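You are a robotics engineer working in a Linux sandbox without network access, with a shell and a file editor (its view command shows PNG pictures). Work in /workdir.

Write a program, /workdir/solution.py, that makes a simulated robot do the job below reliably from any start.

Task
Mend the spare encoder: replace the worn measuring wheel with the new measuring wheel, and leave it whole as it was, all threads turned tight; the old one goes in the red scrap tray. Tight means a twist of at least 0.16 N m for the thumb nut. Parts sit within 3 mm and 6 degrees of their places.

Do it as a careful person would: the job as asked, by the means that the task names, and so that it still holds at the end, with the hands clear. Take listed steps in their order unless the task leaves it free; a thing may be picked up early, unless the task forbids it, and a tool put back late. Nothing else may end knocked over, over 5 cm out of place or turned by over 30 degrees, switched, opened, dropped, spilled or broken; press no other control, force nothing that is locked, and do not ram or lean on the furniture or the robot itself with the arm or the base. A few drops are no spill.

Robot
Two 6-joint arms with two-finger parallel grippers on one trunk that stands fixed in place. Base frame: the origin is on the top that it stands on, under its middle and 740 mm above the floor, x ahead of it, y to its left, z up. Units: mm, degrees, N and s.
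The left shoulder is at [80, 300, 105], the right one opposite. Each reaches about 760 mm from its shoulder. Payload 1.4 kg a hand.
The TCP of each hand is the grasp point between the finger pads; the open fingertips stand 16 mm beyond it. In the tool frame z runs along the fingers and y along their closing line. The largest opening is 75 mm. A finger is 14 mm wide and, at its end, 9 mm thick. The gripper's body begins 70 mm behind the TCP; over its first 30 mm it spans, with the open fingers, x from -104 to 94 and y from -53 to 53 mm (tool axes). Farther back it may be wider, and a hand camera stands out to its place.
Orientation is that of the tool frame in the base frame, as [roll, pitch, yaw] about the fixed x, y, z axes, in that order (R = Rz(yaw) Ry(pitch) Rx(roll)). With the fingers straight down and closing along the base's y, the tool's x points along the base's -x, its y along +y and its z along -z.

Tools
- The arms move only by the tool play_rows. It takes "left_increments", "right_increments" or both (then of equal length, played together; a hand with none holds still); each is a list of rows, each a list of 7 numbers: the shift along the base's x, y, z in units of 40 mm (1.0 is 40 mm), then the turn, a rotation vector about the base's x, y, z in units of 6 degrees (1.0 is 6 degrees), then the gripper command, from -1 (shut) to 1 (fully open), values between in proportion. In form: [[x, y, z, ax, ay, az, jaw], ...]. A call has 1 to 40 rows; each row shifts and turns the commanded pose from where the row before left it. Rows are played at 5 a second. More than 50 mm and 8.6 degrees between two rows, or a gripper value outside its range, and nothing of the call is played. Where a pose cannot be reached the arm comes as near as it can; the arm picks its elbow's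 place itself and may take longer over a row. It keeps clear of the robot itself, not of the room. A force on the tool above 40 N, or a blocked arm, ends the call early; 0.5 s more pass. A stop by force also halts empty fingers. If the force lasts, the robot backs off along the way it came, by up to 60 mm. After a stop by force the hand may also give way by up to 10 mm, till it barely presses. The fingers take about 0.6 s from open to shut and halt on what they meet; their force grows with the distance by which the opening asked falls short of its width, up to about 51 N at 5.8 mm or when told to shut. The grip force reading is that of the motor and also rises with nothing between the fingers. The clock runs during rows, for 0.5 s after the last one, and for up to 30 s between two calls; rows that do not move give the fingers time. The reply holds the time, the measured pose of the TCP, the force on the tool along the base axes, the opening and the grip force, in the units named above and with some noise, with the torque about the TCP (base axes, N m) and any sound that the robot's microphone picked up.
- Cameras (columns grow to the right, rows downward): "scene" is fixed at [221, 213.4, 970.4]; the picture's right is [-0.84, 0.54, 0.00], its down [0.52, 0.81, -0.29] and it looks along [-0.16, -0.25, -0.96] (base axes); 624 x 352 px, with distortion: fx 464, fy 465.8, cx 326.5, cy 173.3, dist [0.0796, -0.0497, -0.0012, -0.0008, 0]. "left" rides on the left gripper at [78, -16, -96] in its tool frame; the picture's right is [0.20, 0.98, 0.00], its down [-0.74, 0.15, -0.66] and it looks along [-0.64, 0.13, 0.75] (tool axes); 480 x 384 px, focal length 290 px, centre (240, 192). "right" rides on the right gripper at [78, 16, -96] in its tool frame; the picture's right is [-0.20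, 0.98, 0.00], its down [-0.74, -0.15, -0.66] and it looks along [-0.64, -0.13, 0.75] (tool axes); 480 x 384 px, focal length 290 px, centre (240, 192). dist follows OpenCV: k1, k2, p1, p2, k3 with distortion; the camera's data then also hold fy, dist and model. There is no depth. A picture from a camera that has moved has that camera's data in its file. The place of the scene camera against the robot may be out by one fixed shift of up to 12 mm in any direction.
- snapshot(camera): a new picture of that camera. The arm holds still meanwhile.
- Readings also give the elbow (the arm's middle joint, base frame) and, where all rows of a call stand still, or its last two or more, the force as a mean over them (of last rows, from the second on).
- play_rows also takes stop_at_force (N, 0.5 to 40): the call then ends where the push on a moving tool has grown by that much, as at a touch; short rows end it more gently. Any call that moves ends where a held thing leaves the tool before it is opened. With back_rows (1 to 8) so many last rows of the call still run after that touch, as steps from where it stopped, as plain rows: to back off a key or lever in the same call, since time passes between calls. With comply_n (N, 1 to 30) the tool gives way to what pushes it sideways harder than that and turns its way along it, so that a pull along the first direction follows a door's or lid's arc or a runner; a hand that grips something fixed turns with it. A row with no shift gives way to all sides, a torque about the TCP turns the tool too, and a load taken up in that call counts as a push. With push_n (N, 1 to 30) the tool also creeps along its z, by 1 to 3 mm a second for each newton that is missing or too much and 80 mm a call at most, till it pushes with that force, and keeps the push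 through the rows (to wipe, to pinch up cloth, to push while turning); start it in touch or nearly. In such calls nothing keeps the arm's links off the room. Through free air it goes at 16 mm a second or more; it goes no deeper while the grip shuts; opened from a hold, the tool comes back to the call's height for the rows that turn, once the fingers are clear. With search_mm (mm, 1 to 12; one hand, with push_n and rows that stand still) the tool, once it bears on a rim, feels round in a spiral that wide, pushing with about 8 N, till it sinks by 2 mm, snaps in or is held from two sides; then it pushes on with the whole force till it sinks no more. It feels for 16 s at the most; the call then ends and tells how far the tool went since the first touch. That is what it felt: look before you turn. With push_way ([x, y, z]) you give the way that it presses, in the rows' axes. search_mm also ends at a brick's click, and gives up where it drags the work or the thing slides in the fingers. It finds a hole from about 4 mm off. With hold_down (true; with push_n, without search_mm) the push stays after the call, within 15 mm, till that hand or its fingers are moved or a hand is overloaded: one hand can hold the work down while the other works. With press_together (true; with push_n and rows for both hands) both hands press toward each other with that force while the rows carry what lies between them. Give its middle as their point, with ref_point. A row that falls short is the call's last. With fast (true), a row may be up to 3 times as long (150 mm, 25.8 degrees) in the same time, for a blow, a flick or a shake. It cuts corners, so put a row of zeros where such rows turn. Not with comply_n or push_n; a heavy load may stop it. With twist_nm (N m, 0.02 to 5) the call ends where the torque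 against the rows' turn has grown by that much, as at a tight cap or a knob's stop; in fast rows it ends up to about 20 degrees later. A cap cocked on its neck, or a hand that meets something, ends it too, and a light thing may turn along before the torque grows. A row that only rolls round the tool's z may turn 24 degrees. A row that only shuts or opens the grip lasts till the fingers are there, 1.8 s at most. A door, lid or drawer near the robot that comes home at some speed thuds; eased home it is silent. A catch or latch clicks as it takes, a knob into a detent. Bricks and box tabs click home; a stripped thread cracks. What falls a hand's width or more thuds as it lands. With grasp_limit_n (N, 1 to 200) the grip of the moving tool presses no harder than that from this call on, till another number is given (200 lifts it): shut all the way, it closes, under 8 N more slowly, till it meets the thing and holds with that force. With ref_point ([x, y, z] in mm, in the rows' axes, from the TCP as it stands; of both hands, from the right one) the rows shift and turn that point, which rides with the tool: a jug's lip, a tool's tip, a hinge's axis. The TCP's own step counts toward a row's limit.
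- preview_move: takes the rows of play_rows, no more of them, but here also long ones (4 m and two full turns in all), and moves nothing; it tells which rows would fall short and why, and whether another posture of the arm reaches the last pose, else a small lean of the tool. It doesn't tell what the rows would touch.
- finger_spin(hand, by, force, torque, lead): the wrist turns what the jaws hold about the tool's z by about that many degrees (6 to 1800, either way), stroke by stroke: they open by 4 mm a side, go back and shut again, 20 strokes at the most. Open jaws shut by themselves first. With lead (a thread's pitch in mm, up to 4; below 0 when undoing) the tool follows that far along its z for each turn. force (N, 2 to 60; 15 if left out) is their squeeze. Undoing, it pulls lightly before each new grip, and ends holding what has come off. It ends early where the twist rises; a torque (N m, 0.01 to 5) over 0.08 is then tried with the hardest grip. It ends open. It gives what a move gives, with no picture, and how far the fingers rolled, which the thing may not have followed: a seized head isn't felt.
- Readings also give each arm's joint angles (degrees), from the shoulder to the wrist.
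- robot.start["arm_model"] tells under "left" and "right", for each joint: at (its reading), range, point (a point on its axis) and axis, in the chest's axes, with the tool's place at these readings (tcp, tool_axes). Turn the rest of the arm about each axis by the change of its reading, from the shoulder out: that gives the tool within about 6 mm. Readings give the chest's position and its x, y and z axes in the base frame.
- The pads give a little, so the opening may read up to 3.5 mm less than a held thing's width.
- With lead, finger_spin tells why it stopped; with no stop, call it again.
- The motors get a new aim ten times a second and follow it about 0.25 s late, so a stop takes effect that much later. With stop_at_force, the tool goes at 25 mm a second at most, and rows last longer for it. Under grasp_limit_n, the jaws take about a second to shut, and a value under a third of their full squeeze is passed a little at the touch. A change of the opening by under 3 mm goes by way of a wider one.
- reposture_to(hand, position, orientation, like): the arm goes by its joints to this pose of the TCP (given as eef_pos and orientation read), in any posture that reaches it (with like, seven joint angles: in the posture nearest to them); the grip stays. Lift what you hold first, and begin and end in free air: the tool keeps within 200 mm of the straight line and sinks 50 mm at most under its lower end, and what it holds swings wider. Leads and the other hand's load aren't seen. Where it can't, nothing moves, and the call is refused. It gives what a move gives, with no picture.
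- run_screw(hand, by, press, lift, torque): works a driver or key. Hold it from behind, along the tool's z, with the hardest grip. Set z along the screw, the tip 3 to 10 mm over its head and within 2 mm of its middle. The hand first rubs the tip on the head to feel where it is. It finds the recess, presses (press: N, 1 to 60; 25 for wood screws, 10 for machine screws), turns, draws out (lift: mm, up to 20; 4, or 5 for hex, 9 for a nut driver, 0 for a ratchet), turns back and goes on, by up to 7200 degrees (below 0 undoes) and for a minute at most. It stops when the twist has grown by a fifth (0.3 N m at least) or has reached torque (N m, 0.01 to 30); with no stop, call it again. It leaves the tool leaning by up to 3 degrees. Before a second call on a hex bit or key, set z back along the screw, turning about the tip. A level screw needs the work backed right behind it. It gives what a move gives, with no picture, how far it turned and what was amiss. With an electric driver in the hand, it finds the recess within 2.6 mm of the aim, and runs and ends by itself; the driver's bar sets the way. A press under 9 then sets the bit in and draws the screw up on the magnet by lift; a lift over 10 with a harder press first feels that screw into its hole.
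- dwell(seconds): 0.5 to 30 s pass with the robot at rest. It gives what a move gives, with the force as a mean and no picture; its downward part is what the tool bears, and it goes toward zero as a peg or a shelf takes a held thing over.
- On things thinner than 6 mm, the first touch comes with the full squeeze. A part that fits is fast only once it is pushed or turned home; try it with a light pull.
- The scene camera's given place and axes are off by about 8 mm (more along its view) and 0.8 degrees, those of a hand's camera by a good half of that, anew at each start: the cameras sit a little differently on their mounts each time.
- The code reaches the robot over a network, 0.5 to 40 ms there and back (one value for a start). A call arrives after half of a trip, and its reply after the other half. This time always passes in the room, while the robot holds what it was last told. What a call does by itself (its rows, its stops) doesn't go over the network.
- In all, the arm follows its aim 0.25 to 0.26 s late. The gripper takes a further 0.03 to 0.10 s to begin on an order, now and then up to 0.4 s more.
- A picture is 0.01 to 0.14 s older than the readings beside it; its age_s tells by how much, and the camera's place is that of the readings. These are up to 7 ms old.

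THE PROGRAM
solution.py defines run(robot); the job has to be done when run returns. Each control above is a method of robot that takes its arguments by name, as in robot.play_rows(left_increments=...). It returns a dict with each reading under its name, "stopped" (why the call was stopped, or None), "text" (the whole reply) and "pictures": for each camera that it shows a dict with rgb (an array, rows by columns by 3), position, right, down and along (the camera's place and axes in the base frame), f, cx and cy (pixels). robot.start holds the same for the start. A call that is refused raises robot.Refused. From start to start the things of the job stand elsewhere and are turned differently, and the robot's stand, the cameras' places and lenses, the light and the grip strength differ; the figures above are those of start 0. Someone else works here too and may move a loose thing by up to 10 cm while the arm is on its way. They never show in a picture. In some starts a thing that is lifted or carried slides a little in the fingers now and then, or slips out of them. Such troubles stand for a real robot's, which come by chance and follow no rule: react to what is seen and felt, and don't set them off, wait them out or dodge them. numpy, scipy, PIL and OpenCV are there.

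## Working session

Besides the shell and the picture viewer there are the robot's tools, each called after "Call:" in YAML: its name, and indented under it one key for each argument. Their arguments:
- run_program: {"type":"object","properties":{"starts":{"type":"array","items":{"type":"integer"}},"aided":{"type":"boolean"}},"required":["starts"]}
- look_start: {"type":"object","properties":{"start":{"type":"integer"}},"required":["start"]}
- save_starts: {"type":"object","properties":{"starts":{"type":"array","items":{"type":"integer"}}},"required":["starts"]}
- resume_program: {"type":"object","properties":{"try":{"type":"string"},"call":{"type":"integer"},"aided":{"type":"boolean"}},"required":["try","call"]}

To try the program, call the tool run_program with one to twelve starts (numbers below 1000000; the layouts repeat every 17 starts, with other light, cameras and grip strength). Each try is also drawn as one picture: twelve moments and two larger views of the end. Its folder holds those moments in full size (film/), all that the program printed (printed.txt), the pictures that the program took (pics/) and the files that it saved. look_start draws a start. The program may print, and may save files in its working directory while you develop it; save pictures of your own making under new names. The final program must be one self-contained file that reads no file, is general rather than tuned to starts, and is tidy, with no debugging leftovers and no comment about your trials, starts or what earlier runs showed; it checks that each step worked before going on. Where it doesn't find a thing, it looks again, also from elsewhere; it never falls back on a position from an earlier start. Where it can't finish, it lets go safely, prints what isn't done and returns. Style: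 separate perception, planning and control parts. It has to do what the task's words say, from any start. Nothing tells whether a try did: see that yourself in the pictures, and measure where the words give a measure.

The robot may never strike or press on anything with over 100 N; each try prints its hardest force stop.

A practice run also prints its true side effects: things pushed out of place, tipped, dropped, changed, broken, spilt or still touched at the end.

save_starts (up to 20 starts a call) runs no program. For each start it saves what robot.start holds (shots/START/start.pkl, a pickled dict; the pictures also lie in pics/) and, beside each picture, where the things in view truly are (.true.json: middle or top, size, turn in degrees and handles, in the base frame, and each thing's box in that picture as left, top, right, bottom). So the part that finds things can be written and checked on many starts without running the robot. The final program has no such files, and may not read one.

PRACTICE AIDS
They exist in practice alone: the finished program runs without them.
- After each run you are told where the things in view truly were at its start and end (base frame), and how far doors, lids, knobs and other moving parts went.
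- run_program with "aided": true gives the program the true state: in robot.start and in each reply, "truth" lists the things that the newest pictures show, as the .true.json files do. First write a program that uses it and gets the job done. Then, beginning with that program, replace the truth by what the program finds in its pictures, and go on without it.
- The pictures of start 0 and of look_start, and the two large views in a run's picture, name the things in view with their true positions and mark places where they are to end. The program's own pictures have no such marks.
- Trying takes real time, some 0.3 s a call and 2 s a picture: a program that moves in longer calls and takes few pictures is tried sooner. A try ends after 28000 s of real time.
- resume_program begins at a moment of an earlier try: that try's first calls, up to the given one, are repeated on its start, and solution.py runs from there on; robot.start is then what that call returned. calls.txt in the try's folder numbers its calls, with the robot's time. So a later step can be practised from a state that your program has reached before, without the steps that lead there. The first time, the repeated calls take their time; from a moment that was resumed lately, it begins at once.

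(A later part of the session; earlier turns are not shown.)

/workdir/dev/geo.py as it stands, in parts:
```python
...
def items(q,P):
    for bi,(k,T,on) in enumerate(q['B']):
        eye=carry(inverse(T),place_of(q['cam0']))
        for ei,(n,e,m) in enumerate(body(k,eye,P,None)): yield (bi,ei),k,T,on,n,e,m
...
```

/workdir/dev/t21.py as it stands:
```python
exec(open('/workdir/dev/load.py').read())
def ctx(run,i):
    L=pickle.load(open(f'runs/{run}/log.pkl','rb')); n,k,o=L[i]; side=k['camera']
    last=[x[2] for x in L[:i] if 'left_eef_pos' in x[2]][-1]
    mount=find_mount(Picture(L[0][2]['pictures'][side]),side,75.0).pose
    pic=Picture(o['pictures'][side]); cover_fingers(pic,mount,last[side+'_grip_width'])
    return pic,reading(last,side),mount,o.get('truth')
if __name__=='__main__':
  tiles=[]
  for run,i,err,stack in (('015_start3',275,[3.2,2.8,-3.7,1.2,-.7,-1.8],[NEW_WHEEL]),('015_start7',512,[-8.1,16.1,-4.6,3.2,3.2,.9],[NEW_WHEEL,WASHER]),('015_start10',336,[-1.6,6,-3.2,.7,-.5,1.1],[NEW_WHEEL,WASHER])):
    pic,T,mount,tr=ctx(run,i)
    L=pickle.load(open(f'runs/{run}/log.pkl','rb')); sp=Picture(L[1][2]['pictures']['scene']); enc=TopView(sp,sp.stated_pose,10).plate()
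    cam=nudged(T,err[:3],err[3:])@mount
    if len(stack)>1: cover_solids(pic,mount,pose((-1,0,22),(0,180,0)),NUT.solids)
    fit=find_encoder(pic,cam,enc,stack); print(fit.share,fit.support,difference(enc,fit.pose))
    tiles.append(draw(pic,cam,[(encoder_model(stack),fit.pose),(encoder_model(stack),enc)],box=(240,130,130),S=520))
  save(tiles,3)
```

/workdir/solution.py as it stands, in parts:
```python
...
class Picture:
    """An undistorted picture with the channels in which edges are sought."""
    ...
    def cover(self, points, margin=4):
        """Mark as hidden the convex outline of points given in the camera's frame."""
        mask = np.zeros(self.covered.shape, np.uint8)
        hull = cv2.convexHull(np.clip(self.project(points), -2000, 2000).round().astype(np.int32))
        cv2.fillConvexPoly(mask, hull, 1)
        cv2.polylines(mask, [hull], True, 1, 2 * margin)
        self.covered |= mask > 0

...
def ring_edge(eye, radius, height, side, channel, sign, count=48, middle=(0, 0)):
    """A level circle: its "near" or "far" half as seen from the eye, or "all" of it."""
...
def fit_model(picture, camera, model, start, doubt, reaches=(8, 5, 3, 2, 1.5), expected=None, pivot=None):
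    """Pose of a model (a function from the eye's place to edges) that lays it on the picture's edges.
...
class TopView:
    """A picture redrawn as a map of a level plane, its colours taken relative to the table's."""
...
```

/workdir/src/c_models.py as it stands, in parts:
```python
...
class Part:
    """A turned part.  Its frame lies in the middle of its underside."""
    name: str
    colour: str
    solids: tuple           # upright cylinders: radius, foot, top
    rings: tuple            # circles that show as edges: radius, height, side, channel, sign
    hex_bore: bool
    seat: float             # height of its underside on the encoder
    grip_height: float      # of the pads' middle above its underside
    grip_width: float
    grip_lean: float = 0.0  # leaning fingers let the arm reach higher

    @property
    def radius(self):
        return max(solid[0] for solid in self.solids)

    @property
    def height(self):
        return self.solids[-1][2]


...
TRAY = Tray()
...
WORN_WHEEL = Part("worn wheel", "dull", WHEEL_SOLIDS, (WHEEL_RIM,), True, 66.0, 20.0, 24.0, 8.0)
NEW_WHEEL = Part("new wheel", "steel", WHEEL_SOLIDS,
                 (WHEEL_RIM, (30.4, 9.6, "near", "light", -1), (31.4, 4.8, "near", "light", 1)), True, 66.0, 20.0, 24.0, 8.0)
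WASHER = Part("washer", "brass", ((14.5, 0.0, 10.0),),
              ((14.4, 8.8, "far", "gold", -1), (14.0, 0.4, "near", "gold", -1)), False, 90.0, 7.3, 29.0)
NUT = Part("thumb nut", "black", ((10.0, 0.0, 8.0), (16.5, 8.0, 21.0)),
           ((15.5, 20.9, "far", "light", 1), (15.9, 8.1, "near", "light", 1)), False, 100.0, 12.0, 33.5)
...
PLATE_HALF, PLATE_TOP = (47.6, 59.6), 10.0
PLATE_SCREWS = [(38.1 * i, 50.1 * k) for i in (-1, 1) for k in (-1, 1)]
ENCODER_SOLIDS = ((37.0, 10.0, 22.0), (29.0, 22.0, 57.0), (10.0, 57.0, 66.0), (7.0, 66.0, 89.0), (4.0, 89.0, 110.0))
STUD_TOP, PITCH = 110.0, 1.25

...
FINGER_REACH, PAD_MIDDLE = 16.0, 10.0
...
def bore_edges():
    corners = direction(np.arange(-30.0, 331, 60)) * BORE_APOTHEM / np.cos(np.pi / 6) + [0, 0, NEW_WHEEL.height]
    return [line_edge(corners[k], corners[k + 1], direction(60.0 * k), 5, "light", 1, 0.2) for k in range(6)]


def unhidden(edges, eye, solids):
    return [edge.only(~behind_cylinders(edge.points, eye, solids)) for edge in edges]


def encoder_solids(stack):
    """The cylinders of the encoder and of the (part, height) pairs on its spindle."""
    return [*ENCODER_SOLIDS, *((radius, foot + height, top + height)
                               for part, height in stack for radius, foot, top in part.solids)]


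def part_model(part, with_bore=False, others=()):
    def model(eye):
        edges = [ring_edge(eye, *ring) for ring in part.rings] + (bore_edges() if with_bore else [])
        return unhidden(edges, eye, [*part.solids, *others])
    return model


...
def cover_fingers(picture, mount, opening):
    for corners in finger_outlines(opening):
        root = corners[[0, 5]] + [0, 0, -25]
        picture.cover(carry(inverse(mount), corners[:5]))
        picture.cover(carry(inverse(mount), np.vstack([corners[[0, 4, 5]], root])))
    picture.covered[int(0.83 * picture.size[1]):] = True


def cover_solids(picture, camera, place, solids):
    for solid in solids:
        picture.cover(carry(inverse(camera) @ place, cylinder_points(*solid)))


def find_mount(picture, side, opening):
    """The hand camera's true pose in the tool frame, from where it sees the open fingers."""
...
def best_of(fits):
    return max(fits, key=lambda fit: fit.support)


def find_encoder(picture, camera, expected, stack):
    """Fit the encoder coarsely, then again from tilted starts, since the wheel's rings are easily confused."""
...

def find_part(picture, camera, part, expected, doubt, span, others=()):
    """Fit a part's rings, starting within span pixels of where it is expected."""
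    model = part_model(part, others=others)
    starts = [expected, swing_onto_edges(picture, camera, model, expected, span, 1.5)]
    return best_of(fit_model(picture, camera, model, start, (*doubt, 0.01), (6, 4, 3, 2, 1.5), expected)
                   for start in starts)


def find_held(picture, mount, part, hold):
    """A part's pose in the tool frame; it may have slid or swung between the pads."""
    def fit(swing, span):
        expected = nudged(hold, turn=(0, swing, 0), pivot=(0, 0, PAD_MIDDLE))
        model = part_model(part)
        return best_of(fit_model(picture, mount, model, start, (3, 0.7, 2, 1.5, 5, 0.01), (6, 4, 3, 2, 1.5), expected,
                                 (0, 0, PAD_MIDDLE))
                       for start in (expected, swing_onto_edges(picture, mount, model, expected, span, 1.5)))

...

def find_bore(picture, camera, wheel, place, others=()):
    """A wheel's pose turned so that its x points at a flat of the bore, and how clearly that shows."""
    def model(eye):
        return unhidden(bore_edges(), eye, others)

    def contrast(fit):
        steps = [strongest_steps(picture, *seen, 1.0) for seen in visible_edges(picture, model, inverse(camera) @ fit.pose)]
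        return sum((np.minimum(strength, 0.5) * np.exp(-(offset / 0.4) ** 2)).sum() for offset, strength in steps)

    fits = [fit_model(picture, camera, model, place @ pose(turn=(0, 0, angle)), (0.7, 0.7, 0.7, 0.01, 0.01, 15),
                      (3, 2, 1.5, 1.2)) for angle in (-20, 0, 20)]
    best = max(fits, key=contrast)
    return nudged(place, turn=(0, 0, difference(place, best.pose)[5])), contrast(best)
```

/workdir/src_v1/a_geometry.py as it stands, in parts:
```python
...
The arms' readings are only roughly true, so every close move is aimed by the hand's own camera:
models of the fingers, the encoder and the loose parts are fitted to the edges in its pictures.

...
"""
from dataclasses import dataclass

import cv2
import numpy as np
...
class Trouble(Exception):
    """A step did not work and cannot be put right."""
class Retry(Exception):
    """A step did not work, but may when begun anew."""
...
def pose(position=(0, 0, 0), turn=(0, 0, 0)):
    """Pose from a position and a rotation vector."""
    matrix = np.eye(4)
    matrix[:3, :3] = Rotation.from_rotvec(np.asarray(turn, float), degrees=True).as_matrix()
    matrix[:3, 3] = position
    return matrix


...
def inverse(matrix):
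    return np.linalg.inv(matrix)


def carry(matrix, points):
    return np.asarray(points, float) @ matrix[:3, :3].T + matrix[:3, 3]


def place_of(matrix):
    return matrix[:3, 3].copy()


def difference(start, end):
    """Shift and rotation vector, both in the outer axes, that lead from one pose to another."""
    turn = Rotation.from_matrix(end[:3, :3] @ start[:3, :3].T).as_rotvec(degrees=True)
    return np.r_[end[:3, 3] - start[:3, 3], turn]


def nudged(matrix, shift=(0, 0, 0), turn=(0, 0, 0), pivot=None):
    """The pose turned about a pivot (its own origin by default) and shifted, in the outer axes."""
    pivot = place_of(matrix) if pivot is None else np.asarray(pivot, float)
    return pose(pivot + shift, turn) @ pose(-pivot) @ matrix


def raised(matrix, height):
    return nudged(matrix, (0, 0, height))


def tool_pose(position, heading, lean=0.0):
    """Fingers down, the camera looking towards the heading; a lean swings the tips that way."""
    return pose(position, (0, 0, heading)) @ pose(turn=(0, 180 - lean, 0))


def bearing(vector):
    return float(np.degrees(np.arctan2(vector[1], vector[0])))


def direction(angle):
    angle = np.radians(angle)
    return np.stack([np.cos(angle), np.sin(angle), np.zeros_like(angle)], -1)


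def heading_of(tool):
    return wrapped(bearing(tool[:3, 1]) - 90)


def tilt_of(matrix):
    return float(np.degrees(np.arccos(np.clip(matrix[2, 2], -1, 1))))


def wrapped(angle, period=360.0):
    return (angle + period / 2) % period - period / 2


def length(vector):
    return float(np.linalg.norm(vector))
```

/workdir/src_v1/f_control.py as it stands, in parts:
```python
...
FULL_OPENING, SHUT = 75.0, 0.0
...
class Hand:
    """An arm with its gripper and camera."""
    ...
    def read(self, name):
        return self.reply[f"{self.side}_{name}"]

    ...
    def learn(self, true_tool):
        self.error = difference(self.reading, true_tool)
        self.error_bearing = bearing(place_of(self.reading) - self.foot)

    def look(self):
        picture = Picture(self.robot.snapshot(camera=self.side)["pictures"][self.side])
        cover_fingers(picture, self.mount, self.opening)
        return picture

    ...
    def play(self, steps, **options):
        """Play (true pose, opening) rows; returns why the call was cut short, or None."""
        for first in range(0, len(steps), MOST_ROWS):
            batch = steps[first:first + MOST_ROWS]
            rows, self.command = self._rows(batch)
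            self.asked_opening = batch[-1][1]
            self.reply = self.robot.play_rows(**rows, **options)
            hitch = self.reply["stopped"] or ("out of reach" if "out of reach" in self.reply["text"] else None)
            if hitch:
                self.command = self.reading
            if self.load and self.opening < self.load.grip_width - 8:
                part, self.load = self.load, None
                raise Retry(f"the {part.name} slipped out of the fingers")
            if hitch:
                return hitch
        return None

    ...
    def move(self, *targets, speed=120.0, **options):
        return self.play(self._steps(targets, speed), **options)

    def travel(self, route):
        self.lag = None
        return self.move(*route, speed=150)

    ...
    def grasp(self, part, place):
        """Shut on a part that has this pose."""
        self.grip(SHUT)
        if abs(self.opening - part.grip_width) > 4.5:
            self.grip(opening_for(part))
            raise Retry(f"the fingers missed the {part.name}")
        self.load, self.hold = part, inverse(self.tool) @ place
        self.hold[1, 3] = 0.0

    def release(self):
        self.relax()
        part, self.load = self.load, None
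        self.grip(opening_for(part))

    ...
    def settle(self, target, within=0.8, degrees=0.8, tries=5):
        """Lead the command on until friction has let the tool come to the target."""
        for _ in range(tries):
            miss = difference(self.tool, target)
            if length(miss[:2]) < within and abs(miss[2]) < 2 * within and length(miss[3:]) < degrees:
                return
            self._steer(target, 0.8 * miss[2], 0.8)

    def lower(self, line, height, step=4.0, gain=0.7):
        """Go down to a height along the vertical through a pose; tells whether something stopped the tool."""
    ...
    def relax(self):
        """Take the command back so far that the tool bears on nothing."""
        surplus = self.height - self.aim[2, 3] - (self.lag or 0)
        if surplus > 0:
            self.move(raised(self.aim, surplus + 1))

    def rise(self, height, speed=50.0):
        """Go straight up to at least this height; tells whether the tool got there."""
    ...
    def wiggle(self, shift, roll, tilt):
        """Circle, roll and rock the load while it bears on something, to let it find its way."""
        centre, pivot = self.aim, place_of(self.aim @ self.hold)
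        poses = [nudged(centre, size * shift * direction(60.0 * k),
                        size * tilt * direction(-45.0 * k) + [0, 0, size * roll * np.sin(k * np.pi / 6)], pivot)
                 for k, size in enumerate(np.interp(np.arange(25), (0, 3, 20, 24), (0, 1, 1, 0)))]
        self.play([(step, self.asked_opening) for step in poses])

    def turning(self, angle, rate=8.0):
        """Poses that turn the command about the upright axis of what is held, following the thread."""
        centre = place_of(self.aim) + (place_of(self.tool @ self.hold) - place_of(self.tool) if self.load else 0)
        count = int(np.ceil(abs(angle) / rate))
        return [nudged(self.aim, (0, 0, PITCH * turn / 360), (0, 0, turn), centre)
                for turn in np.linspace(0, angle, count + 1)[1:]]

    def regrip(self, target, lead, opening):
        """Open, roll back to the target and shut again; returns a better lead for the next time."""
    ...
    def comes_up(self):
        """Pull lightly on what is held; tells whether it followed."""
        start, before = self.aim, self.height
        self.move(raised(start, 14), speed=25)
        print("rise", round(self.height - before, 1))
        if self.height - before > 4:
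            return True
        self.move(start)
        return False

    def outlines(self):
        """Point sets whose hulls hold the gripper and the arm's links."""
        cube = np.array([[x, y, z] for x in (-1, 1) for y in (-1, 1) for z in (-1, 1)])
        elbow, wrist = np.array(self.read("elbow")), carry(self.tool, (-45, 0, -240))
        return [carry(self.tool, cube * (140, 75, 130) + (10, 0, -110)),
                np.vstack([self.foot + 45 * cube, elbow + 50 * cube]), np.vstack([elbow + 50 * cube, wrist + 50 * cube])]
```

View /workdir/dev/v.png

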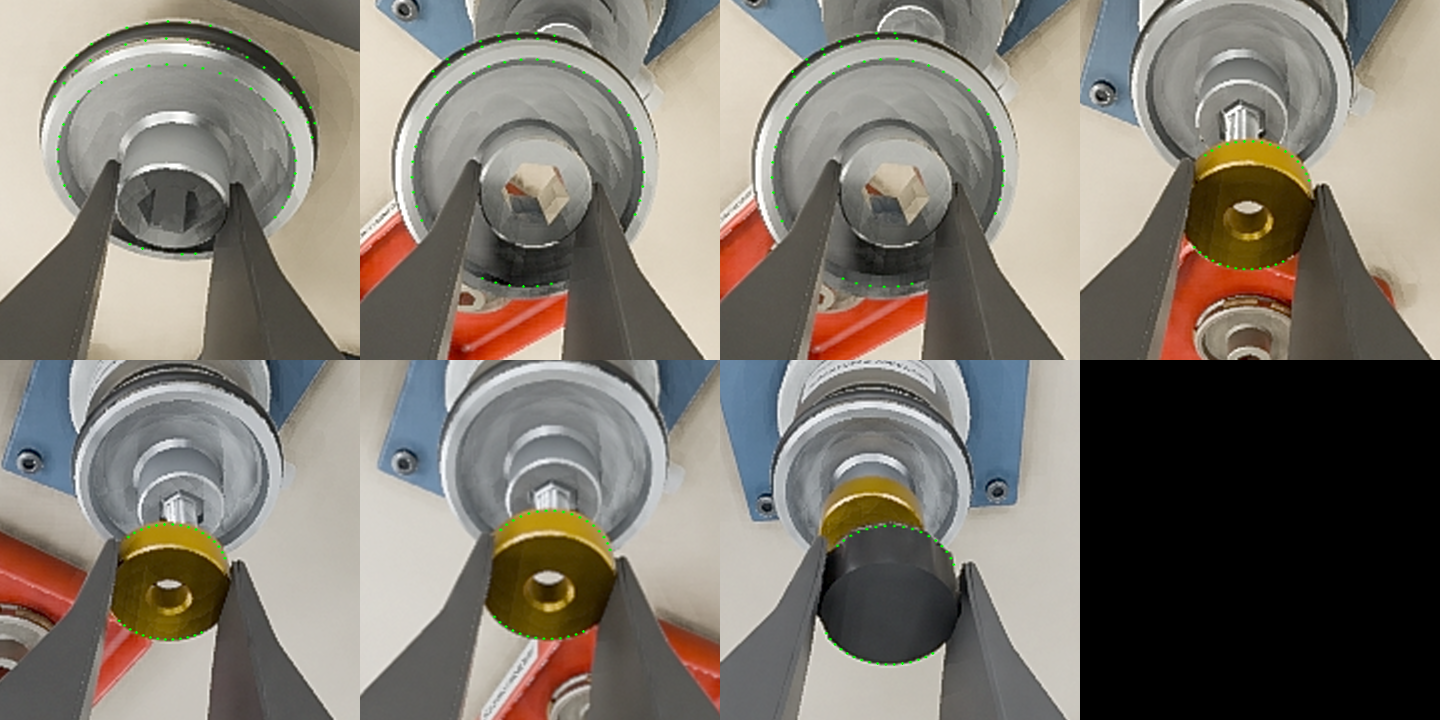

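```bash
cd /workdir && cat > src/e_planning.py <<'E'


# =====================================================================================
# Planning: grips, routes and places to lay things down
# =====================================================================================

LOW_TRAVEL = 45.0           # least height of the fingertips or the load on the way
AMPLE_GAP = 20.0

# Balls (x, y, z, radius) that fill one half of the gripper, its camera and the wrist.
GRIPPER_BALLS = [(-12, 30, -20, 18), (-30, 28, -50, 25), (-80, 28, -90, 25), (-25, 28, -90, 25),
                 (-45, 0, -150, 35), (-45, 0, -240, 60), (78, 12, -96, 22)]


def opening_for(part):
    return min(part.grip_width + 16, 75.0)


def stance_for(part, lean):
    """The tool's pose, at heading 0, for holding a part whose underside is at the origin."""
    return tool_pose((0, 0, part.grip_height), 0, lean) @ pose((0, 0, -PAD_MIDDLE))


def stance_with(hold):
    """The tool's pose, at heading 0, that keeps a held part upright at the origin."""
    return pose(turn=(0, 0, -heading_of(inverse(hold)))) @ inverse(hold)


def tool_at(place, heading, stance):
    return pose(place, (0, 0, heading)) @ stance


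def square_heading(heading, flat):
    """The nearest heading at which the pads lie parallel to a hexagon with a flat facing this way."""
    return heading + wrapped(flat - 90 - heading, 60)


def clearance(tool, opening, obstacles):
    """The least gap between the hand and upright cylinders (x, y, radius, top)."""
    half = np.array([(0, opening / 2 + 5, 8, 8), *GRIPPER_BALLS])
    balls = np.vstack([half, half * [1, -1, 1, 1]])
    centres = carry(tool, balls[:, :3])[:, None]
    beside = np.linalg.norm(centres[..., :2] - obstacles[:, :2], axis=-1) - obstacles[:, 2]
    above = centres[..., 2] - obstacles[:, 3]
    gaps = np.where((beside > 0) & (above > 0), np.hypot(beside, above), np.maximum(beside, above))
    return float((gaps - balls[:, 3:]).min())


class Layout:
    """What is known about where things are, in the frame in which the encoder was first seen."""

    def __init__(self, feet):
        self.feet, self.origin = feet, np.zeros(3)      # the arms' feet in the base frame, and that frame's place
        self.encoder, self.room = None, None
        self.places = {}

    def settle_on(self, encoder, room):
        self.encoder, self.room = encoder, room
        self.places = {part: self.on_axis(part.seat) for part in (WORN_WHEEL, WASHER, NUT)}

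    def foot(self, side):
        return self.feet[side] + self.origin

    def on_axis(self, height):
        return place_of(self.encoder) + [0, 0, height]

    def from_axis(self, places):
        return np.linalg.norm(np.asarray(places)[..., :2] - self.encoder[:2, 3], axis=-1)

    @property
    def shaft_flat(self):
        return bearing(self.encoder[:3, 1])

    def on_spindle(self, part):
        return part in self.places and self.from_axis(self.places[part]) < 6

    def seated(self, part):
        return self.on_spindle(part) and self.places[part][2] < part.seat + 2.5

    def in_tray(self, part):
        return length((self.places[part] - self.places[TRAY])[:2]) < TRAY.radius - part.radius + 5

    @property
    def stack(self):
        """The parts on the spindle with their heights, the lowest first."""
        return sorted(((part, place[2]) for part, place in self.places.items() if self.on_spindle(part)),
                      key=lambda pair: pair[1])

    def off_robot(self, places):
        """Whether these places are clear of the trunk and of the arms' base plates."""
        clear = np.linalg.norm(places - self.origin[:2], axis=-1) > 55
        for side in self.feet:
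            across, along = np.moveaxis(np.abs(places - self.foot(side)[:2]), -1, 0)
            clear &= np.hypot(across, np.maximum(along - 65, 0)) > 36
        return clear

    def obstacles(self, part, place):
        """Upright cylinders (x, y, radius, top) to keep off when holding a part at this place."""
        rows = [(*self.origin[:2], 40, 1000), (*self.encoder[:2, 3], PLATE_HALF[1], PLATE_TOP)]
        rows += [(*self.encoder[:2, 3], radius, top) for radius, _, top in encoder_solids(self.stack)]
        rows += [(*carry(self.encoder, (*screw, 0))[:2], 10, PLATE_TOP + 3) for screw in PLATE_SCREWS]
        for side in self.feet:
            x, y, _ = self.foot(side)
            rows += [(x, y, 60, 160), (x, y - 65 * np.sign(y), 45, 70)]
        rows += [(*spot[:2], thing.radius, spot[2] + thing.height) for thing, spot in self.places.items()
                 if thing is not part and length((spot - place)[:2]) > thing.radius]
        return np.array(rows)

    def approaches(self, side, part, place, stances, flat=None):
        """Tool poses for holding a part at this place, the roomiest and most natural first.

        The first stance is preferred.  A wheel sits most firmly with the pads parallel to a flat of its bore.
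        """
        natural, obstacles = bearing(place - self.foot(side)), self.obstacles(part, place)
        headings = np.arange(-120, 121, 15) + (natural if flat is None else square_heading(natural, flat))
        ranked = []
        for rank, stance in enumerate(stances):
            for heading in headings[np.abs(headings - natural) < 110]:
                tool = tool_at(place, heading, stance)
                askew = 0 if flat is None else abs(square_heading(heading, flat) - heading)
                gap = min(clearance(tool, opening_for(part), obstacles), AMPLE_GAP)
                ranked.append((gap - 0.05 * abs(heading - natural) - 0.3 * askew - 7 * min(rank, 1), tool))
        return [tool for _, tool in sorted(ranked, key=lambda entry: -entry[0])]

    def safe_height(self, place, hang):
        """Height at which a TCP with something hanging this far below it passes over a place."""
        if self.encoder is None:
            return hang + NUT.seat + NUT.height + 12
        top = max(top for _, _, top in encoder_solids(self.stack))
        return hang + float(np.interp(self.from_axis(place), (75, 145), (top + 12, LOW_TRAVEL)))

    def routes(self, side, start, target, hang):
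        """Ways up from the start, round the arm's foot and down to the target, the most direct first."""
        def polar(tool):
            out, heading = place_of(tool) - foot, heading_of(tool)
            lean = difference(pose(), inverse(tool_pose((0, 0, 0), heading)) @ tool)[3:]
            return np.r_[length(out[:2]), bearing(out), wrapped(heading - bearing(out)), lean]

        foot = self.foot(side)
        first, last = polar(start), polar(target)
        count = min(30, 2 + int(max(length(place_of(target) - place_of(start)) / 25, abs(last[2] - first[2]) / 15)))
        for swing_pace, roll_pace in ((1, 1), (0.4, 1), (2.5, 1), (1, 0.3), (1, 3), (0.4, 3), (2.5, 0.3)):
            poses = []
            for share in np.linspace(0, 1, count):
                paces = np.array([1, swing_pace, roll_pace, 1, 1, 1])
                radius, swing, roll, *lean = first + (last - first) * share ** paces
                place = foot + radius * direction(swing)
                place[2] = max(np.interp(share, (0, 1), (start[2, 3], target[2, 3])), self.safe_height(place, hang))
                poses.append(tool_pose(place, swing + roll) @ pose(turn=lean))
            yield poses + [target]

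    def parking_place(self, *sides):
        """A bare place on the table, not far from the encoder, that these arms reach."""
        cells = TopView.GRID
        reaches = np.array([np.linalg.norm(cells - self.foot(side)[:2], axis=-1) for side in sides])
        room = np.min([self.room] + [np.linalg.norm(cells - spot[:2], axis=-1) - 1.4 * thing.radius
                                     for thing, spot in self.places.items()], axis=0)
        usable = (reaches.min(0) > 210) & (reaches.max(0) < 450) & (self.from_axis(cells) > 135) & (room > 35)
        if not usable.any():
            raise Trouble("there is no room to lay a part down")
        merit = np.where(usable, 3 * np.minimum(room, 65) - self.from_axis(cells) - 0.3 * reaches.max(0), -np.inf)
        return np.r_[cells[np.unravel_index(merit.argmax(), merit.shape)], 0.0]
E
python3 - <<'E'
p='/workdir/src/f_control.py'; s=open(p).read()
s=s.replace('''    @property
    def hang(self):''','''    @property
    def carried(self):
        """The pose of the part held."""
        return self.tool @ self.hold

    @property
    def hang(self):''')
s=s.replace("self.opening < self.load.grip_width - 8","self.opening < self.load.grip_width - 9")
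s=s.replace("if abs(self.opening - part.grip_width) > 4.5:","if not -6 < self.opening - part.grip_width < 2.5:")
s=s.replace('''    def turning(self, angle, rate=8.0):''','''    def roll_till_it_sinks(self):
        """Turn a hexagonal bore that bears on its shaft until the two match."""
        start = self.height
        for _ in range(16):
            self.move(*self.turning(4))
            if start - self.height > 2:
                return

    def turning(self, angle, rate=8.0):''')
s=s.replace("(place_of(self.tool @ self.hold) - place_of(self.tool) if self.load else 0)","(place_of(self.carried) - place_of(self.tool) if self.load else 0)")
open(p,'w').write(s)
E
cat > src/z_job.py <<'E'


# =====================================================================================
# The job
# =====================================================================================

TRIES = 8
STROKE, MOST_STROKES = 120.0, 32
SNUG_TWIST, FINAL_TWIST = 0.15, 0.4     # both beyond what the joints' friction shows
OTHER_LEANS = (-10.0, 22.0)             # for places near an arm's foot, far from it, or beside something tall


class Job:
    def __init__(self, robot):
        self.robot = robot
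        self.hands = [Hand(robot, "left"), Hand(robot, "right")]
        self.hand = self.fitter = self.hands[0]     # the one at work, and the one that takes the encoder apart
        self.layout = Layout({hand.side: hand.foot for hand in self.hands})
        self.slant = 0.0                            # a step that is begun anew comes from another side

    # ----- moving

    def hands_for(self, place):
        """The hands, the better placed one first; the fitter has a head start."""
        return sorted(self.hands, key=lambda hand: length(place - hand.foot) - 90 * (hand is self.fitter))

    def route(self, target, *onward):
        """A way to the target that the arm can follow, and on through the other poses, or None."""
        hand = self.hand
        ways = self.layout.routes(hand.side, hand.tool, target, hand.hang + hand.droop)
        return next((way for way in ways if hand.reaches(*way, *onward)), None)

    def go(self, target):
        way = self.route(target)
        hitch = self.hand.travel(way) if way else "no way found"
        if hitch:
            raise Retry(f"the {self.hand.side} arm did not get through ({hitch})")

    def go_to_rest(self):
        if length(place_of(self.hand.reading) - place_of(self.hand.rest)) > 40:
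            self.go(self.hand.rest)

    def use(self, hand):
        """Put this hand to work, with the other one out of its way."""
        if hand is not self.hand:
            self.go_to_rest()
            self.hand = hand
        return hand

    def withdraw(self):
        """Rise clear of everything, letting go of whatever is fast."""
        hand = self.hand
        if hand.asked_opening == SHUT and hand.opening > 10 and not hand.load:
            hand.grip(hand.opening + 16)
        if not hand.rise(self.layout.safe_height(place_of(hand.tool), hand.hang), speed=40) and hand.load:
            if hand.carried[2, 3] < STUD_TOP and self.layout.from_axis(place_of(hand.carried)) < 10:
                hand.move(hand.tool)
                hand.release()
                self.withdraw()

    def natural_heading(self):
        return bearing(self.layout.on_axis(0) - self.layout.foot(self.hand.side)) + self.slant

    def hover_over(self, part, place, height, flat=None):
        """Go to above a place; returns the tool's pose for holding the part there, or None if out of reach."""
        hand, layout = self.hand, self.layout
        leans = (part.grip_lean, *OTHER_LEANS)
        stances = [stance_with(hand.hold)] if hand.load else [stance_for(part, lean) for lean in leans]
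        outward = direction(bearing(place - layout.foot(hand.side)))
        for grip in layout.approaches(hand.side, part, place, stances, flat)[:20]:
            above = raised(grip, height)
            if self.route(above, grip, nudged(grip, -6 * outward), nudged(grip, 6 * outward), raised(grip, -6)):
                print("hover", part.name, place, "heading", round(heading_of(grip) - bearing(outward)), "lean", round(tilt_of(grip @ pose(turn=(0, 180, 0)))), "gap", round(clearance(grip, opening_for(part), layout.obstacles(part, place))))  # DEBUG
                self.go(above)
                return grip
        return None

    # ----- looking

    def scene_view(self):
        picture = Picture(self.robot.snapshot(camera="scene")["pictures"]["scene"])
        for hand in self.hands:
            for points in hand.outlines():
                picture.cover(carry(inverse(picture.stated_pose), points))
        return picture, picture.stated_pose

    def wide_views(self):
        """Pictures of the table with their cameras: from above, then from the hands turned to several sides."""
        self.go_to_rest()
        yield self.scene_view()
        for hand in [self.hand] if self.hand.load else self.hands:
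            self.use(hand)
            for swing in (0, 35, 70, 105):
                heading = -np.sign(hand.foot[1]) * swing
                lookout = tool_pose(self.layout.foot(hand.side) + 200 * direction(heading) + [0, 0, 175], heading, 15)
                if self.route(lookout):
                    self.go(lookout)
                    yield hand.look(), hand.camera

    def spot(self, thing, picture, camera):
        """Where a picture shows a thing lying on the table, or None."""
        hand, layout = self.hand, self.layout
        taken = [place for other, place in layout.places.items() if TRAY not in (thing, other) and other is not thing]

        def allowed(cells):
            return np.all([layout.off_robot(cells), layout.from_axis(cells) > 40,
                           *(np.linalg.norm(cells - place[:2], axis=-1) > 25 for place in taken)], axis=0)

        cover_solids(picture, camera, layout.encoder, encoder_solids(layout.stack))
        if hand.load:
            cover_solids(picture, camera, hand.carried, hand.load.solids)
        place = TopView(picture, camera, thing.height / 2).spot(thing.colour, thing.radius, allowed)
        print("spot", thing.name, place)  # DEBUG
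        return place

    def search(self, thing, *views):
        """Find a thing on the table, in these views or else in further ones."""
        for picture, camera in chain(views, self.wide_views()):
            place = self.spot(thing, picture, camera)
            if place is not None:
                self.layout.places[thing] = place
                return
        raise Trouble(f"the {thing.name} is nowhere to be seen")

    def locate(self, part):
        """Find a part that is not where it was, on the spindle or on the table."""
        picture = self.visit_encoder(part)
        if part not in self.layout.places:
            self.search(part, (picture, self.hand.camera))

    def calibrate(self, hand):
        """Find how the camera sits on a hand, against other backgrounds if need be."""
        picture = Picture(self.robot.start["pictures"][hand.side])
        for turn in (25, -25, 50):
            fit = find_mount(picture, hand.side, hand.opening)
            print("mount", fit.share, difference(hand.mount, fit.pose))  # DEBUG
            if fit.share > 0.8:
                hand.mount = fit.pose
                return
            hand.move(nudged(hand.rest, turn=(0, 0, -np.sign(hand.foot[1]) * turn)))
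            picture = hand.look(with_fingers=True)
        raise Trouble(f"the {hand.side} camera does not make out its own fingers")

    def survey(self):
        for hand in self.hands:
            self.calibrate(hand)
        for picture, camera in self.wide_views():
            view = TopView(picture, camera, PLATE_TOP)
            plate = view.plate()
            if plate is not None:
                break
        else:
            raise Trouble("the encoder is nowhere to be seen")
        self.layout.settle_on(plate, view.room())
        print("encoder", place_of(plate))  # DEBUG
        self.fitter = min(self.hands, key=lambda hand: self.layout.from_axis(hand.foot))
        for thing in (TRAY, NEW_WHEEL):
            self.search(thing, (picture, camera))

    def sight_load(self, picture):
        """Measure how the part sits in the fingers."""
        hand, part = self.hand, self.hand.load
        fit = find_held(picture, hand.mount, part, hand.hold)
        print("held", part.name, round(fit.share, 2), fit.support, place_of(fit.pose), fit.pose[:2, 2] * 57.3)  # DEBUG
        if fit.share > 0.65:
            hand.hold = fit.pose
        if part.hex_bore:
            turned, contrast = find_bore(picture, hand.mount, part, hand.hold)
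            print("bore in hand", round(difference(hand.hold, turned)[5], 1), round(contrast, 1))  # DEBUG
            if contrast > 7:
                hand.hold = turned
        cover_solids(picture, hand.mount, hand.hold, part.solids)

    def sight_encoder(self, missing=None):
        """Correct the hand's pose by a look at the encoder, and see whether a missing part is on its spindle."""
        hand, layout = self.hand, self.layout
        picture = hand.look()
        if hand.load:
            self.sight_load(picture)
        stacks = [layout.stack] + ([[(missing, missing.seat)]] if missing and missing.hex_bore and not layout.stack else [])
        fit = best_of(find_encoder(picture, hand.camera, layout.encoder, stack) for stack in stacks)
        if fit.share < 0.7 or fit.support < 40:
            print("bad fix", round(fit.share, 2), fit.support)  # DEBUG
            raise Retry("the encoder was not made out")
        hand.learn(layout.encoder @ inverse(fit.pose) @ hand.tool)
        layout.origin = hand.error[:3] * [1, 1, 0]
        print("fix", hand.error, round(fit.share, 2), fit.support)  # DEBUG
        if missing:
            height = find_on_spindle(picture, hand.camera, layout.encoder, missing)
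            if height is not None:
                layout.places[missing] = layout.on_axis(height)
        return picture

    def visit_encoder(self, missing=None):
        self.go(tool_pose(self.layout.on_axis(160), self.natural_heading(), 12))
        return self.sight_encoder(missing)

    def sight_on_table(self, part, expected, span):
        picture = self.hand.look()
        fit = find_part(picture, self.hand.camera, part, expected, (10, 10, 4, 1.5, 1.5), span)
        print("table", part.name, place_of(fit.pose), fit.pose[:2, 2] * 57.3, round(fit.share, 2), fit.support)  # DEBUG
        if fit.share < 0.6:
            del self.layout.places[part]
            raise Retry(f"the {part.name} is not where it was")
        self.layout.places[part] = place_of(fit.pose)
        return picture, fit.pose

    # ----- taking and putting

    def lower_round(self, part, grip):
        """Bring the open fingers down round a part."""
        hand = self.hand
        hand.lower(grip, grip[2, 3], step=6)
        miss = difference(hand.tool, grip)
        print("miss", miss)  # DEBUG
        if length(miss[:3]) > 4:
            hand.relax()
            raise Retry(f"the fingers did not get down to the {part.name}")

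    def take_from_table(self, part):
        layout, place = self.layout, self.layout.places[part]
        for hand in self.hands_for(place):
            self.use(hand).asked_opening = opening_for(part)
            grip = self.hover_over(part, place, 50)
            if grip is not None:
                break
        else:
            raise Trouble(f"the {part.name} lies out of reach")
        picture, found = self.sight_on_table(part, pose(place), 50)
        flat = bearing(find_bore(picture, hand.camera, part, found)[0][:3, 0]) if part.hex_bore else None
        better = self.hover_over(part, place_of(found), 40, flat)
        grip = nudged(grip, place_of(found) - place) if better is None else better
        hand.lower(grip, grip[2, 3] + 17, step=12)
        _, closer = self.sight_on_table(part, found, 14)
        grip = nudged(grip, place_of(closer) - place_of(found))
        self.lower_round(part, grip)
        hand.grasp(part, pose(layout.places.pop(part), (0, 0, heading_of(hand.tool) + 90)))
        hand.rise(grip[2, 3] + 20)
        self.sight_load(hand.look())

    def reach_for_seated(self, part, heading):
        hand, layout = self.hand, self.layout
        hand.asked_opening = opening_for(part)
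        self.visit_encoder()
        grip = tool_at(layout.places[part], heading, stance_for(part, part.grip_lean))
        hand.move(raised(grip, layout.safe_height(place_of(grip), FINGER_REACH) - grip[2, 3]))
        hand.lower(grip, grip[2, 3] + 18, step=12)
        self.sight_encoder()
        self.lower_round(part, grip)
        return grip

    def lift_off(self, part):
        hand, layout = self.hand, self.layout
        self.reach_for_seated(part, square_heading(self.natural_heading(), layout.shaft_flat))
        hand.grasp(part, pose(layout.places.pop(part), (0, 0, layout.shaft_flat)))
        self.lift_clear()

    def lift_clear(self):
        hand = self.hand
        if not hand.rise(STUD_TOP + 6 + hand.hang, speed=30):
            raise Retry(f"the {hand.load.name} does not come off the spindle")

    def take(self, part, hand):
        """Get a part into this hand, in the grip that suits the work on the encoder."""
        if self.layout.on_spindle(part):
            self.use(hand)
            return self.unscrew() if part is NUT else self.lift_off(part)
        for _ in range(3):
            self.take_from_table(part)
            if self.hand is hand and self.grip_is_true():
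                return None
            self.lay_aside(hand)
        raise Retry(f"the {part.name} does not sit well in the fingers")

    def grip_is_true(self):
        hand = self.hand
        askew = difference(stance_for(hand.load, hand.load.grip_lean), stance_with(hand.hold))
        return length(askew[3:]) < 10 and length(askew[:3]) < 7

    def set_down(self, grip):
        hand, part = self.hand, self.hand.load
        hand.lower(grip, grip[2, 3] + 20, step=15)
        if not hand.lower(grip, grip[2, 3] - 15, step=5):
            raise Retry(f"nothing bears the {part.name}")
        print("set down", place_of(hand.carried))  # DEBUG
        self.layout.places[part] = place_of(hand.carried) * [1, 1, 0]
        hand.release()
        hand.rise(hand.height + 30)

    def lay_aside(self, next_hand):
        """Lay what is held on the table, where that hand can take it."""
        hand = self.hand
        grip = self.hover_over(hand.load, self.layout.parking_place(hand.side, next_hand.side), 30)
        if grip is None:
            raise Retry(f"there is no way to lay the {hand.load.name} down")
        self.set_down(grip)

    def put_in_tray(self):
        hand, part, layout = self.hand, self.hand.load, self.layout
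        for _ in range(5):
            expected = layout.places[TRAY]
            grip = self.hover_over(part, expected + [0, 0, TRAY.floor], 85)
            if grip is None:
                raise Retry("the tray is out of this arm's reach")
            picture = hand.look()
            self.sight_load(picture)
            self.search(TRAY, (picture, hand.camera))
            if length(layout.places[TRAY] - expected) < 12 and length((place_of(hand.tool) - expected)[:2]) < 40:
                self.set_down(nudged(grip, layout.places[TRAY] - expected))
                picture, _ = self.sight_on_table(part, pose(layout.places[part] + [0, 0, TRAY.floor]), 30)
                return self.search(TRAY, (picture, hand.camera))
        raise Retry("the tray's place stays uncertain")

    # ----- work on the spindle

    def pose_on_axis(self, height, heading):
        """The tool's pose, near this heading, that holds the load upright on the encoder's axis."""
        hand = self.hand
        angle = heading - heading_of(hand.tool) + bearing(hand.carried[:3, 0])
        if hand.load.hex_bore:
            angle += wrapped(self.layout.shaft_flat - angle, 60)
        return pose(self.layout.on_axis(height), (0, 0, angle)) @ inverse(hand.hold)

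    def bring_over_stud(self, heading):
        """Line the load up just above the stud; returns the tool's pose there."""
        hand = self.hand
        self.go(self.pose_on_axis(STUD_TOP + 12 + hand.droop, heading))
        for look in range(2):
            self.sight_encoder()
            if not self.grip_is_true():
                raise Retry(f"the {hand.load.name} has slid in the fingers")
            line = self.pose_on_axis(STUD_TOP + 5, heading_of(hand.tool))
            hand.lower(line, line[2, 3], step=4)
        print("miss", difference(hand.tool, line))  # DEBUG
        hand.settle(line, 1.2, 1.5)
        return line

    def slide_on(self):
        hand, part = self.hand, self.hand.load
        line, gaps = self.bring_over_stud(self.natural_heading()), []
        for _ in range(8):
            hand.lower(line, part.seat + hand.hang - 6, gain=0.5)
            gaps.append(hand.carried[2, 3] - part.seat)
            print("gap", round(gaps[-1], 1), difference(hand.tool, line))  # DEBUG
            stalled = sum(gap < gaps[-1] + 1 for gap in gaps[:-1])
            if gaps[-1] < (4.5 if stalled else 1.5):
                return self.let_go_on_spindle(part)
            if stalled > 2:
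                break
            if stalled == 2 and part.hex_bore and hand.carried[2, 3] < SHAFT_TOP + 4:
                hand.roll_till_it_sinks()
                line = nudged(line, turn=(0, 0, heading_of(hand.tool) - heading_of(line)), pivot=self.layout.on_axis(0))
            else:
                hand.wiggle(3, 5, 1.5)
        raise Retry(f"the {part.name} does not go down the spindle")

    def let_go_on_spindle(self, part):
        if self.hand.load:
            self.hand.release()
        self.withdraw()
        self.layout.places.pop(part, None)
        self.visit_encoder(part)
        if not self.layout.seated(part):
            raise Retry(f"the {part.name} does not sit in its place")

    def unscrew(self):
        hand = self.hand
        grip = self.reach_for_seated(NUT, self.natural_heading() - STROKE / 2)
        hand.grip(SHUT)
        lead = difference(grip, hand.aim)
        del self.layout.places[NUT]
        for _ in range(MOST_STROKES):
            hand.move(*hand.turning(STROKE))
            if hand.comes_up():
                hand.load, hand.hold = NUT, inverse(stance_for(NUT, NUT.grip_lean))
                return self.lift_clear()
            grip = raised(grip, PITCH * STROKE / 360)
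            lead = hand.regrip(grip, lead, opening_for(NUT))
        raise Retry("the thumb nut does not come off")

    def start_thread(self, heading):
        """Press the nut on the stud and turn it until a light pull no longer lifts it; returns its height."""
        hand = self.hand
        for _ in range(4):
            line = self.bring_over_stud(heading)
            hand.lower(line, NUT.seat + hand.hang, step=3, gain=0.4)
            print("nut at", place_of(hand.carried) - self.layout.on_axis(0))  # DEBUG
            hand.move(*hand.turning(-STROKE))
            print("nut at", place_of(hand.carried) - self.layout.on_axis(0))  # DEBUG
            hand.relax()
            if not hand.comes_up():
                hand.load = None
                return
            self.lift_clear()
        raise Retry("the thumb nut does not take the thread")

    def screw_on(self):
        hand, heading = self.hand, self.natural_heading() + STROKE / 2
        self.start_thread(heading)
        grip = tool_at(self.layout.on_axis(THREAD_START), heading, stance_for(NUT, NUT.grip_lean))
        lead = np.zeros(6)
        for stroke in range(MOST_STROKES):
            lead = hand.regrip(grip, lead, opening_for(NUT))
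            if hand.move(*hand.turning(-STROKE), twist_nm=SNUG_TWIST):
                hand.regrip(nudged(grip, turn=(0, 0, -40)), lead, opening_for(NUT))
                before = heading_of(hand.tool)  # DEBUG
                hitch = hand.move(*hand.turning(-70, 2), twist_nm=FINAL_TWIST)
                print("final", stroke, hitch, before - heading_of(hand.tool))  # DEBUG
                if hitch and "twist" in hitch:
                    return self.let_go_on_spindle(NUT)
            grip = raised(grip, -min(PITCH * STROKE / 360, grip[2, 3] - NUT.seat - NUT.grip_height - PAD_MIDDLE))
        raise Retry("the thumb nut does not come tight")

    # ----- the steps, each of which can begin from wherever its part is

    def take_off(self, part):
        if self.layout.from_axis(self.layout.places[part]) < 80:
            self.take(part, self.fitter)
            self.lay_aside(self.fitter)

    def scrap(self, part):
        if not self.layout.in_tray(part):
            self.take(part, self.hands_for(self.layout.places[TRAY])[0])
            self.put_in_tray()
        if not self.layout.in_tray(part):
            raise Retry(f"the {part.name} is not in the tray")

    def fit(self, part):
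        if not self.layout.seated(part):
            self.take(part, self.fitter)
            self.slide_on()

    def fasten(self, part):
        self.take(part, self.fitter)
        self.screw_on()

    def free_hand(self):
        self.withdraw()
        if self.hand.load:
            self.lay_aside(self.fitter)

    def persist(self, step, part):
        for attempt in range(TRIES):
            self.slant = (0, 15, -15)[attempt % 3]
            try:
                if attempt:
                    self.free_hand()
                if part not in self.layout.places:
                    self.locate(part)
                return step(part)
            except Retry as reason:
                print(f"Setback: {reason}.")
        raise Trouble(f"it failed {TRIES} times")

    def clear_off(self):
        """Leave the hands empty and away from the work, as far as that can be done."""
        for action in (self.free_hand, self.go_to_rest):
            try:
                action()
            except (Retry, Trouble, self.robot.Refused) as reason:
                print(f"The {self.hand.side} hand could not be cleared: {reason}.")


def run(robot):
    job = Job(robot)
    steps = [("take off", job.take_off, NUT), ("take off", job.take_off, WASHER), ("scrap", job.scrap, WORN_WHEEL),
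             ("fit", job.fit, NEW_WHEEL), ("refit", job.fit, WASHER), ("tighten", job.fasten, NUT)]
    try:
        job.survey()
        while steps:
            job.persist(*steps[0][1:])
            steps.pop(0)
    except (Retry, Trouble, robot.Refused) as reason:
        print(f"Stopped: {reason}.  Not done:", "; ".join(f"{verb} the {part.name}" for verb, _, part in steps))
    job.clear_off()
    if not steps:
        print("Done: the new wheel is on, the thumb nut is tight and the worn wheel is in the tray.")
E
python3 - <<'E'
p='/workdir/src/a_geometry.py'; s=open(p).read()
s=s.replace("from dataclasses import dataclass\n","from dataclasses import dataclass\nfrom itertools import chain\n"); open(p,'w').write(s)
p='/workdir/src/c_models.py'; s=open(p).read()
s=s.replace("STUD_TOP, PITCH = 110.0, 1.25","SHAFT_TOP, STUD_TOP = 89.0, 110.0\nTHREAD_START, PITCH = 107.0, 1.25      # where the nut's underside stands once it has taken the thread")
s=s.replace('''def find_bore(''','''def find_on_spindle(picture, camera, encoder, part):
    """The height at which a part sits on the encoder's spindle, or None."""
    heights = np.arange(part.seat, STUD_TOP + 1, 3.0)
    fit = best_of(fit_model(picture, camera, part_model(part, [(4.0, 0.0, STUD_TOP - height)]), raised(encoder, height),
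                            (0.5, 0.5, 3, 0.5, 0.5, 0.01), (4, 2.5, 1.5)) for height in heights)
    print("spindle", part.name, difference(raised(encoder, part.seat), fit.pose), round(fit.share, 2), fit.support)  # DEBUG
    return max(fit.pose[2, 3], part.seat) if fit.share > 0.55 else None


def find_bore(''')
s=s.replace('''def part_model(part, with_bore=False, others=()):
    def model(eye):
        edges = [ring_edge(eye, *ring) for ring in part.rings] + (bore_edges() if with_bore else [])
        return unhidden(edges, eye, [*part.solids, *others])
    return model''','''def part_model(part, others=()):
    return lambda eye: unhidden([ring_edge(eye, *ring) for ring in part.rings], eye, [*part.solids, *others])''')
s=s.replace("def find_part(picture, camera, part, expected, doubt, span, others=()):","def find_part(picture, camera, part, expected, doubt, span):").replace("model = part_model(part, others=others)","model = part_model(part)")
s=s.replace("def find_bore(picture, camera, wheel, place, others=()):","def find_bore(picture, camera, place):").replace("        return unhidden(bore_edges(), eye, others)","        return bore_edges()")
open(p,'w').write(s)
p='/workdir/src/z_job.py'; s=open(p).read()
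s=s.replace("find_bore(picture, hand.mount, part, hand.hold)","find_bore(picture, hand.mount, hand.hold)").replace("find_bore(picture, hand.camera, part, found)","find_bore(picture, hand.camera, found)")
open(p,'w').write(s)
p='/workdir/src/f_control.py'; s=open(p).read()
s=s.replace('''    def look(self):
        picture = Picture(self.robot.snapshot(camera=self.side)["pictures"][self.side])
        cover_fingers(picture, self.mount, self.opening)
''','''    def look(self, with_fingers=False):
        picture = Picture(self.robot.snapshot(camera=self.side)["pictures"][self.side])
        if not with_fingers:
            cover_fingers(picture, self.mount, self.opening)
''').replace('''print("rise", round(self.height - before, 1))''','''print("rise", round(self.height - before, 1))  # DEBUG''')
open(p,'w').write(s)
E
cat > dev/build.sh <<'E'
#!/bin/bash
# build.sh [final]
cd /workdir
if [ "$1" = final ]; then cat src/[a-z]_*.py | grep -v "# DEBUG" > solution.py; else cat src/[a-z]_*.py dev/tail.py > solution.py; fi
python3 -m py_compile solution.py && wc -l solution.py
E
dev/build.sh; grep -h "twist" runs/015_start0/trace.txt | cut -c1-420 | tail -3
cat > dev/t23.py <<'E'
exec(open('/workdir/dev/t21.py').read().split("if __name__")[0])
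def part_at(run,i,err,stack):
    pic,T,mount,tr=ctx(run,i); stack=[(p,p.seat) for p in stack]
    L=pickle.load(open(f'runs/{run}/log.pkl','rb')); sp=Picture(L[1][2]['pictures']['scene']); enc=TopView(sp,sp.stated_pose,10).plate()
    cam=nudged(T,err[:3],err[3:])@mount
    fit=find_encoder(pic,cam,enc,stack); cam=enc@inverse(fit.pose)@cam; print('--',run,i,round(fit.share,2))
    for p in (NEW_WHEEL,WASHER,NUT): find_on_spindle(pic,cam,enc,p)
for run,ids,err in (('015_start0',(245,283,379),[6,-4,-3,.9,-.9,-.6]),('015_start3',(275,318,414),[3.2,2.8,-3.7,1.2,-.7,-1.8]),('015_start7',(450,490,587),[-8.1,16.1,-4.6,3.2,3.2,.9]),('015_start10',(269,313,414),[-1.6,6,-3.2,.7,-.5,1.1])):
    for i,st in zip(ids,([NEW_WHEEL],[NEW_WHEEL],[NEW_WHEEL,WASHER])): part_at(run,i,err,st)
E
python3 dev/t23.py
```

```text
1492 solution.py
-- 015_start0 245 0.96
spindle new wheel [ 0.08 -0.06 -0.17  0.15  0.   -0.  ] 0.98 80
spindle washer [0. 0. 0. 0. 0. 0.] 0.0 0
spindle thumb nut [-0.02 -0.15  5.25  0.04 -0.02 -0.  ] 0.09 4
-- 015_start0 283 0.92
spindle new wheel [-0.   -0.02 -0.16  0.03 -0.02 -0.  ] 0.88 73
spindle washer [ 0.5  -0.34 -1.24  0.05  0.06  0.  ] 0.88 42
spindle thumb nut [ 0.01  0.13 -4.17 -0.09  0.01  0.  ] 0.23 11
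-- 015_start0 379 0.95
spindle new wheel [ 0.01 -0.06 -0.35  0.21  0.06 -0.  ] 0.84 71
spindle washer [ 0.22  0.17 -0.03 -0.04  0.05 -0.  ] 0.42 20
spindle thumb nut [ 0.   -0.25 -0.22  0.09  0.01  0.  ] 0.71 34
-- 015_start3 275 0.96
spindle new wheel [ 0.01 -0.04 -0.11  0.08  0.04  0.  ] 0.96 80
spindle washer [0. 0. 0. 0. 0. 0.] 0.0 0
spindle thumb nut [-0.06 -0.18  0.05 -0.01 -0.01  0.  ] 0.17 8
-- 015_start3 318 0.89
spindle new wheel [ 0.08 -0.18 -0.25 -0.09 -0.01  0.  ] 0.9 74
spindle washer [-0.39  0.41 -0.05 -0.23 -0.15  0.  ] 0.84 41
spindle thumb nut [-0.27 -0.18  1.31  0.07 -0.06  0.  ] 0.17 8
-- 015_start3 414 0.94
spindle new wheel [ 0.   -0.04 -0.25 -0.02  0.01  0.  ] 0.78 66
spindle washer [-0.31  0.11 -1.85  0.02 -0.01 -0.  ] 0.4 19
spindle thumb nut [-0.16  0.1  -0.56  0.02 -0.01 -0.  ] 0.9 43
-- 015_start7 450 0.87
spindle new wheel [-0.08  0.09  0.1   0.23  0.13 -0.  ] 0.87 68
spindle washer [-0.1   0.13 -3.45  0.02  0.01  0.  ] 0.17 8
spindle thumb nut [-0.06 -0.3   4.4   0.15  0.04  0.  ] 0.17 8
-- 015_start7 490 0.88
spindle new wheel [-0.02 -0.01 -0.06  0.05  0.   -0.  ] 0.86 69
spindle washer [-0.84  0.63  1.82 -0.29 -0.15 -0.  ] 0.88 42
spindle thumb nut [ 0.03  0.2   4.44 -0.06  0.   -0.  ] 0.19 9
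-- 015_start7 587 0.93
spindle new wheel [-0.06  0.06  0.16  0.06  0.09 -0.  ] 0.8 67
spindle washer [-0.61 -0.23 -1.22  0.02 -0.06  0.  ] 0.38 18
spindle thumb nut [ 0.2  -0.1   0.13  0.13 -0.02  0.  ] 0.81 39
-- 015_start10 269 0.93
spindle new wheel [ 0.01 -0.02 -0.03  0.1   0.06  0.  ] 0.93 78
spindle washer [ 0.16  0.01 14.91 -0.01 -0.01 -0.  ] 0.06 3
spindle thumb nut [-0.28 -0.24  9.97 -0.04 -0.09 -0.  ] 0.19 9
-- 015_start10 313 0.91
spindle new wheel [-0.04  0.01 -0.08  0.1   0.09 -0.  ] 0.9 73
spindle washer [ 0.27  0.64  0.91 -0.22 -0.04  0.  ] 0.85 41
spindle thumb nut [ 0.18 -0.15  8.49  0.01  0.1   0.  ] 0.15 7
-- 015_start10 414 0.94
spindle new wheel [-0.01 -0.06 -0.21 -0.04  0.09  0.  ] 0.82 69
spindle washer [ 0.16  0.27  0.06 -0.03  0.06 -0.  ] 0.4 19
spindle thumb nut [ 0.07  0.04  0.   -0.    0.09 -0.  ] 0.81 39
```

```bash
cd /workdir && grep -h "## final\|## strokes" runs/015_start*/trace.txt | cut -c1-300; grep -h -B1 "## final" runs/015_start0/trace.txt | cut -c1-600
```

```text
## strokes 17 stopped in row 3 (left hand): the torque grew by the amount asked; the commanded pose is now the measured one
## final stopped in row 14 (left hand): the torque grew by the amount asked; the commanded pose is now the measured one 21.50459308516811
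## strokes 17 stopped in row 13 (left hand): the torque grew by the amount asked; the commanded pose is now the measured one
## final stopped in row 9 (left hand): the torque grew by the amount asked; the commanded pose is now the measured one 11.408483003518356
## strokes 17 stopped in row 9 (left hand): the torque grew by the amount asked; the commanded pose is now the measured one
## final stopped in row 11 (left hand): the torque grew by the amount asked; the commanded pose is now the measured one 14.288893838740336
## strokes 17 stopped in row 16 (left hand): the torque grew by the amount asked; the commanded pose is now the measured one
## final stopped in row 12 (left hand): the torque grew by the amount asked; the commanded pose is now the measured one 17.34599445144076
376 screw_on<do t683.6 l d[  0.    0.   -0.2  -1.   -1.2 -70. ] p[129.1, 30.8, 125.3] o[-179.0, 0.8, 104.9] F[-0.3, -1.3, -0.3] Mz-0.13 w31.8 g50.8 stopped in row 14 (left hand): the torque grew by the amount asked; the commanded pose is now the measured one
## final stopped in row 14 (left hand): the torque grew by the amount asked; the commanded pose is now the measured one 21.50459308516811
```

```bash
cd /workdir && sed -i 's/if hitch and "twist" in hitch:/if hitch and "torque" in hitch:/' src/z_job.py && sed -i 's/self.places\[part\]\[2\] < part.seat + 2.5/self.places[part][2] < part.seat + 3/' src/e_planning.py && dev/build.sh && python3 -m pyflakes solution.py 2>&1 | head
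```

```text
1492 solution.py
python3.13: No module named pyflakes
```

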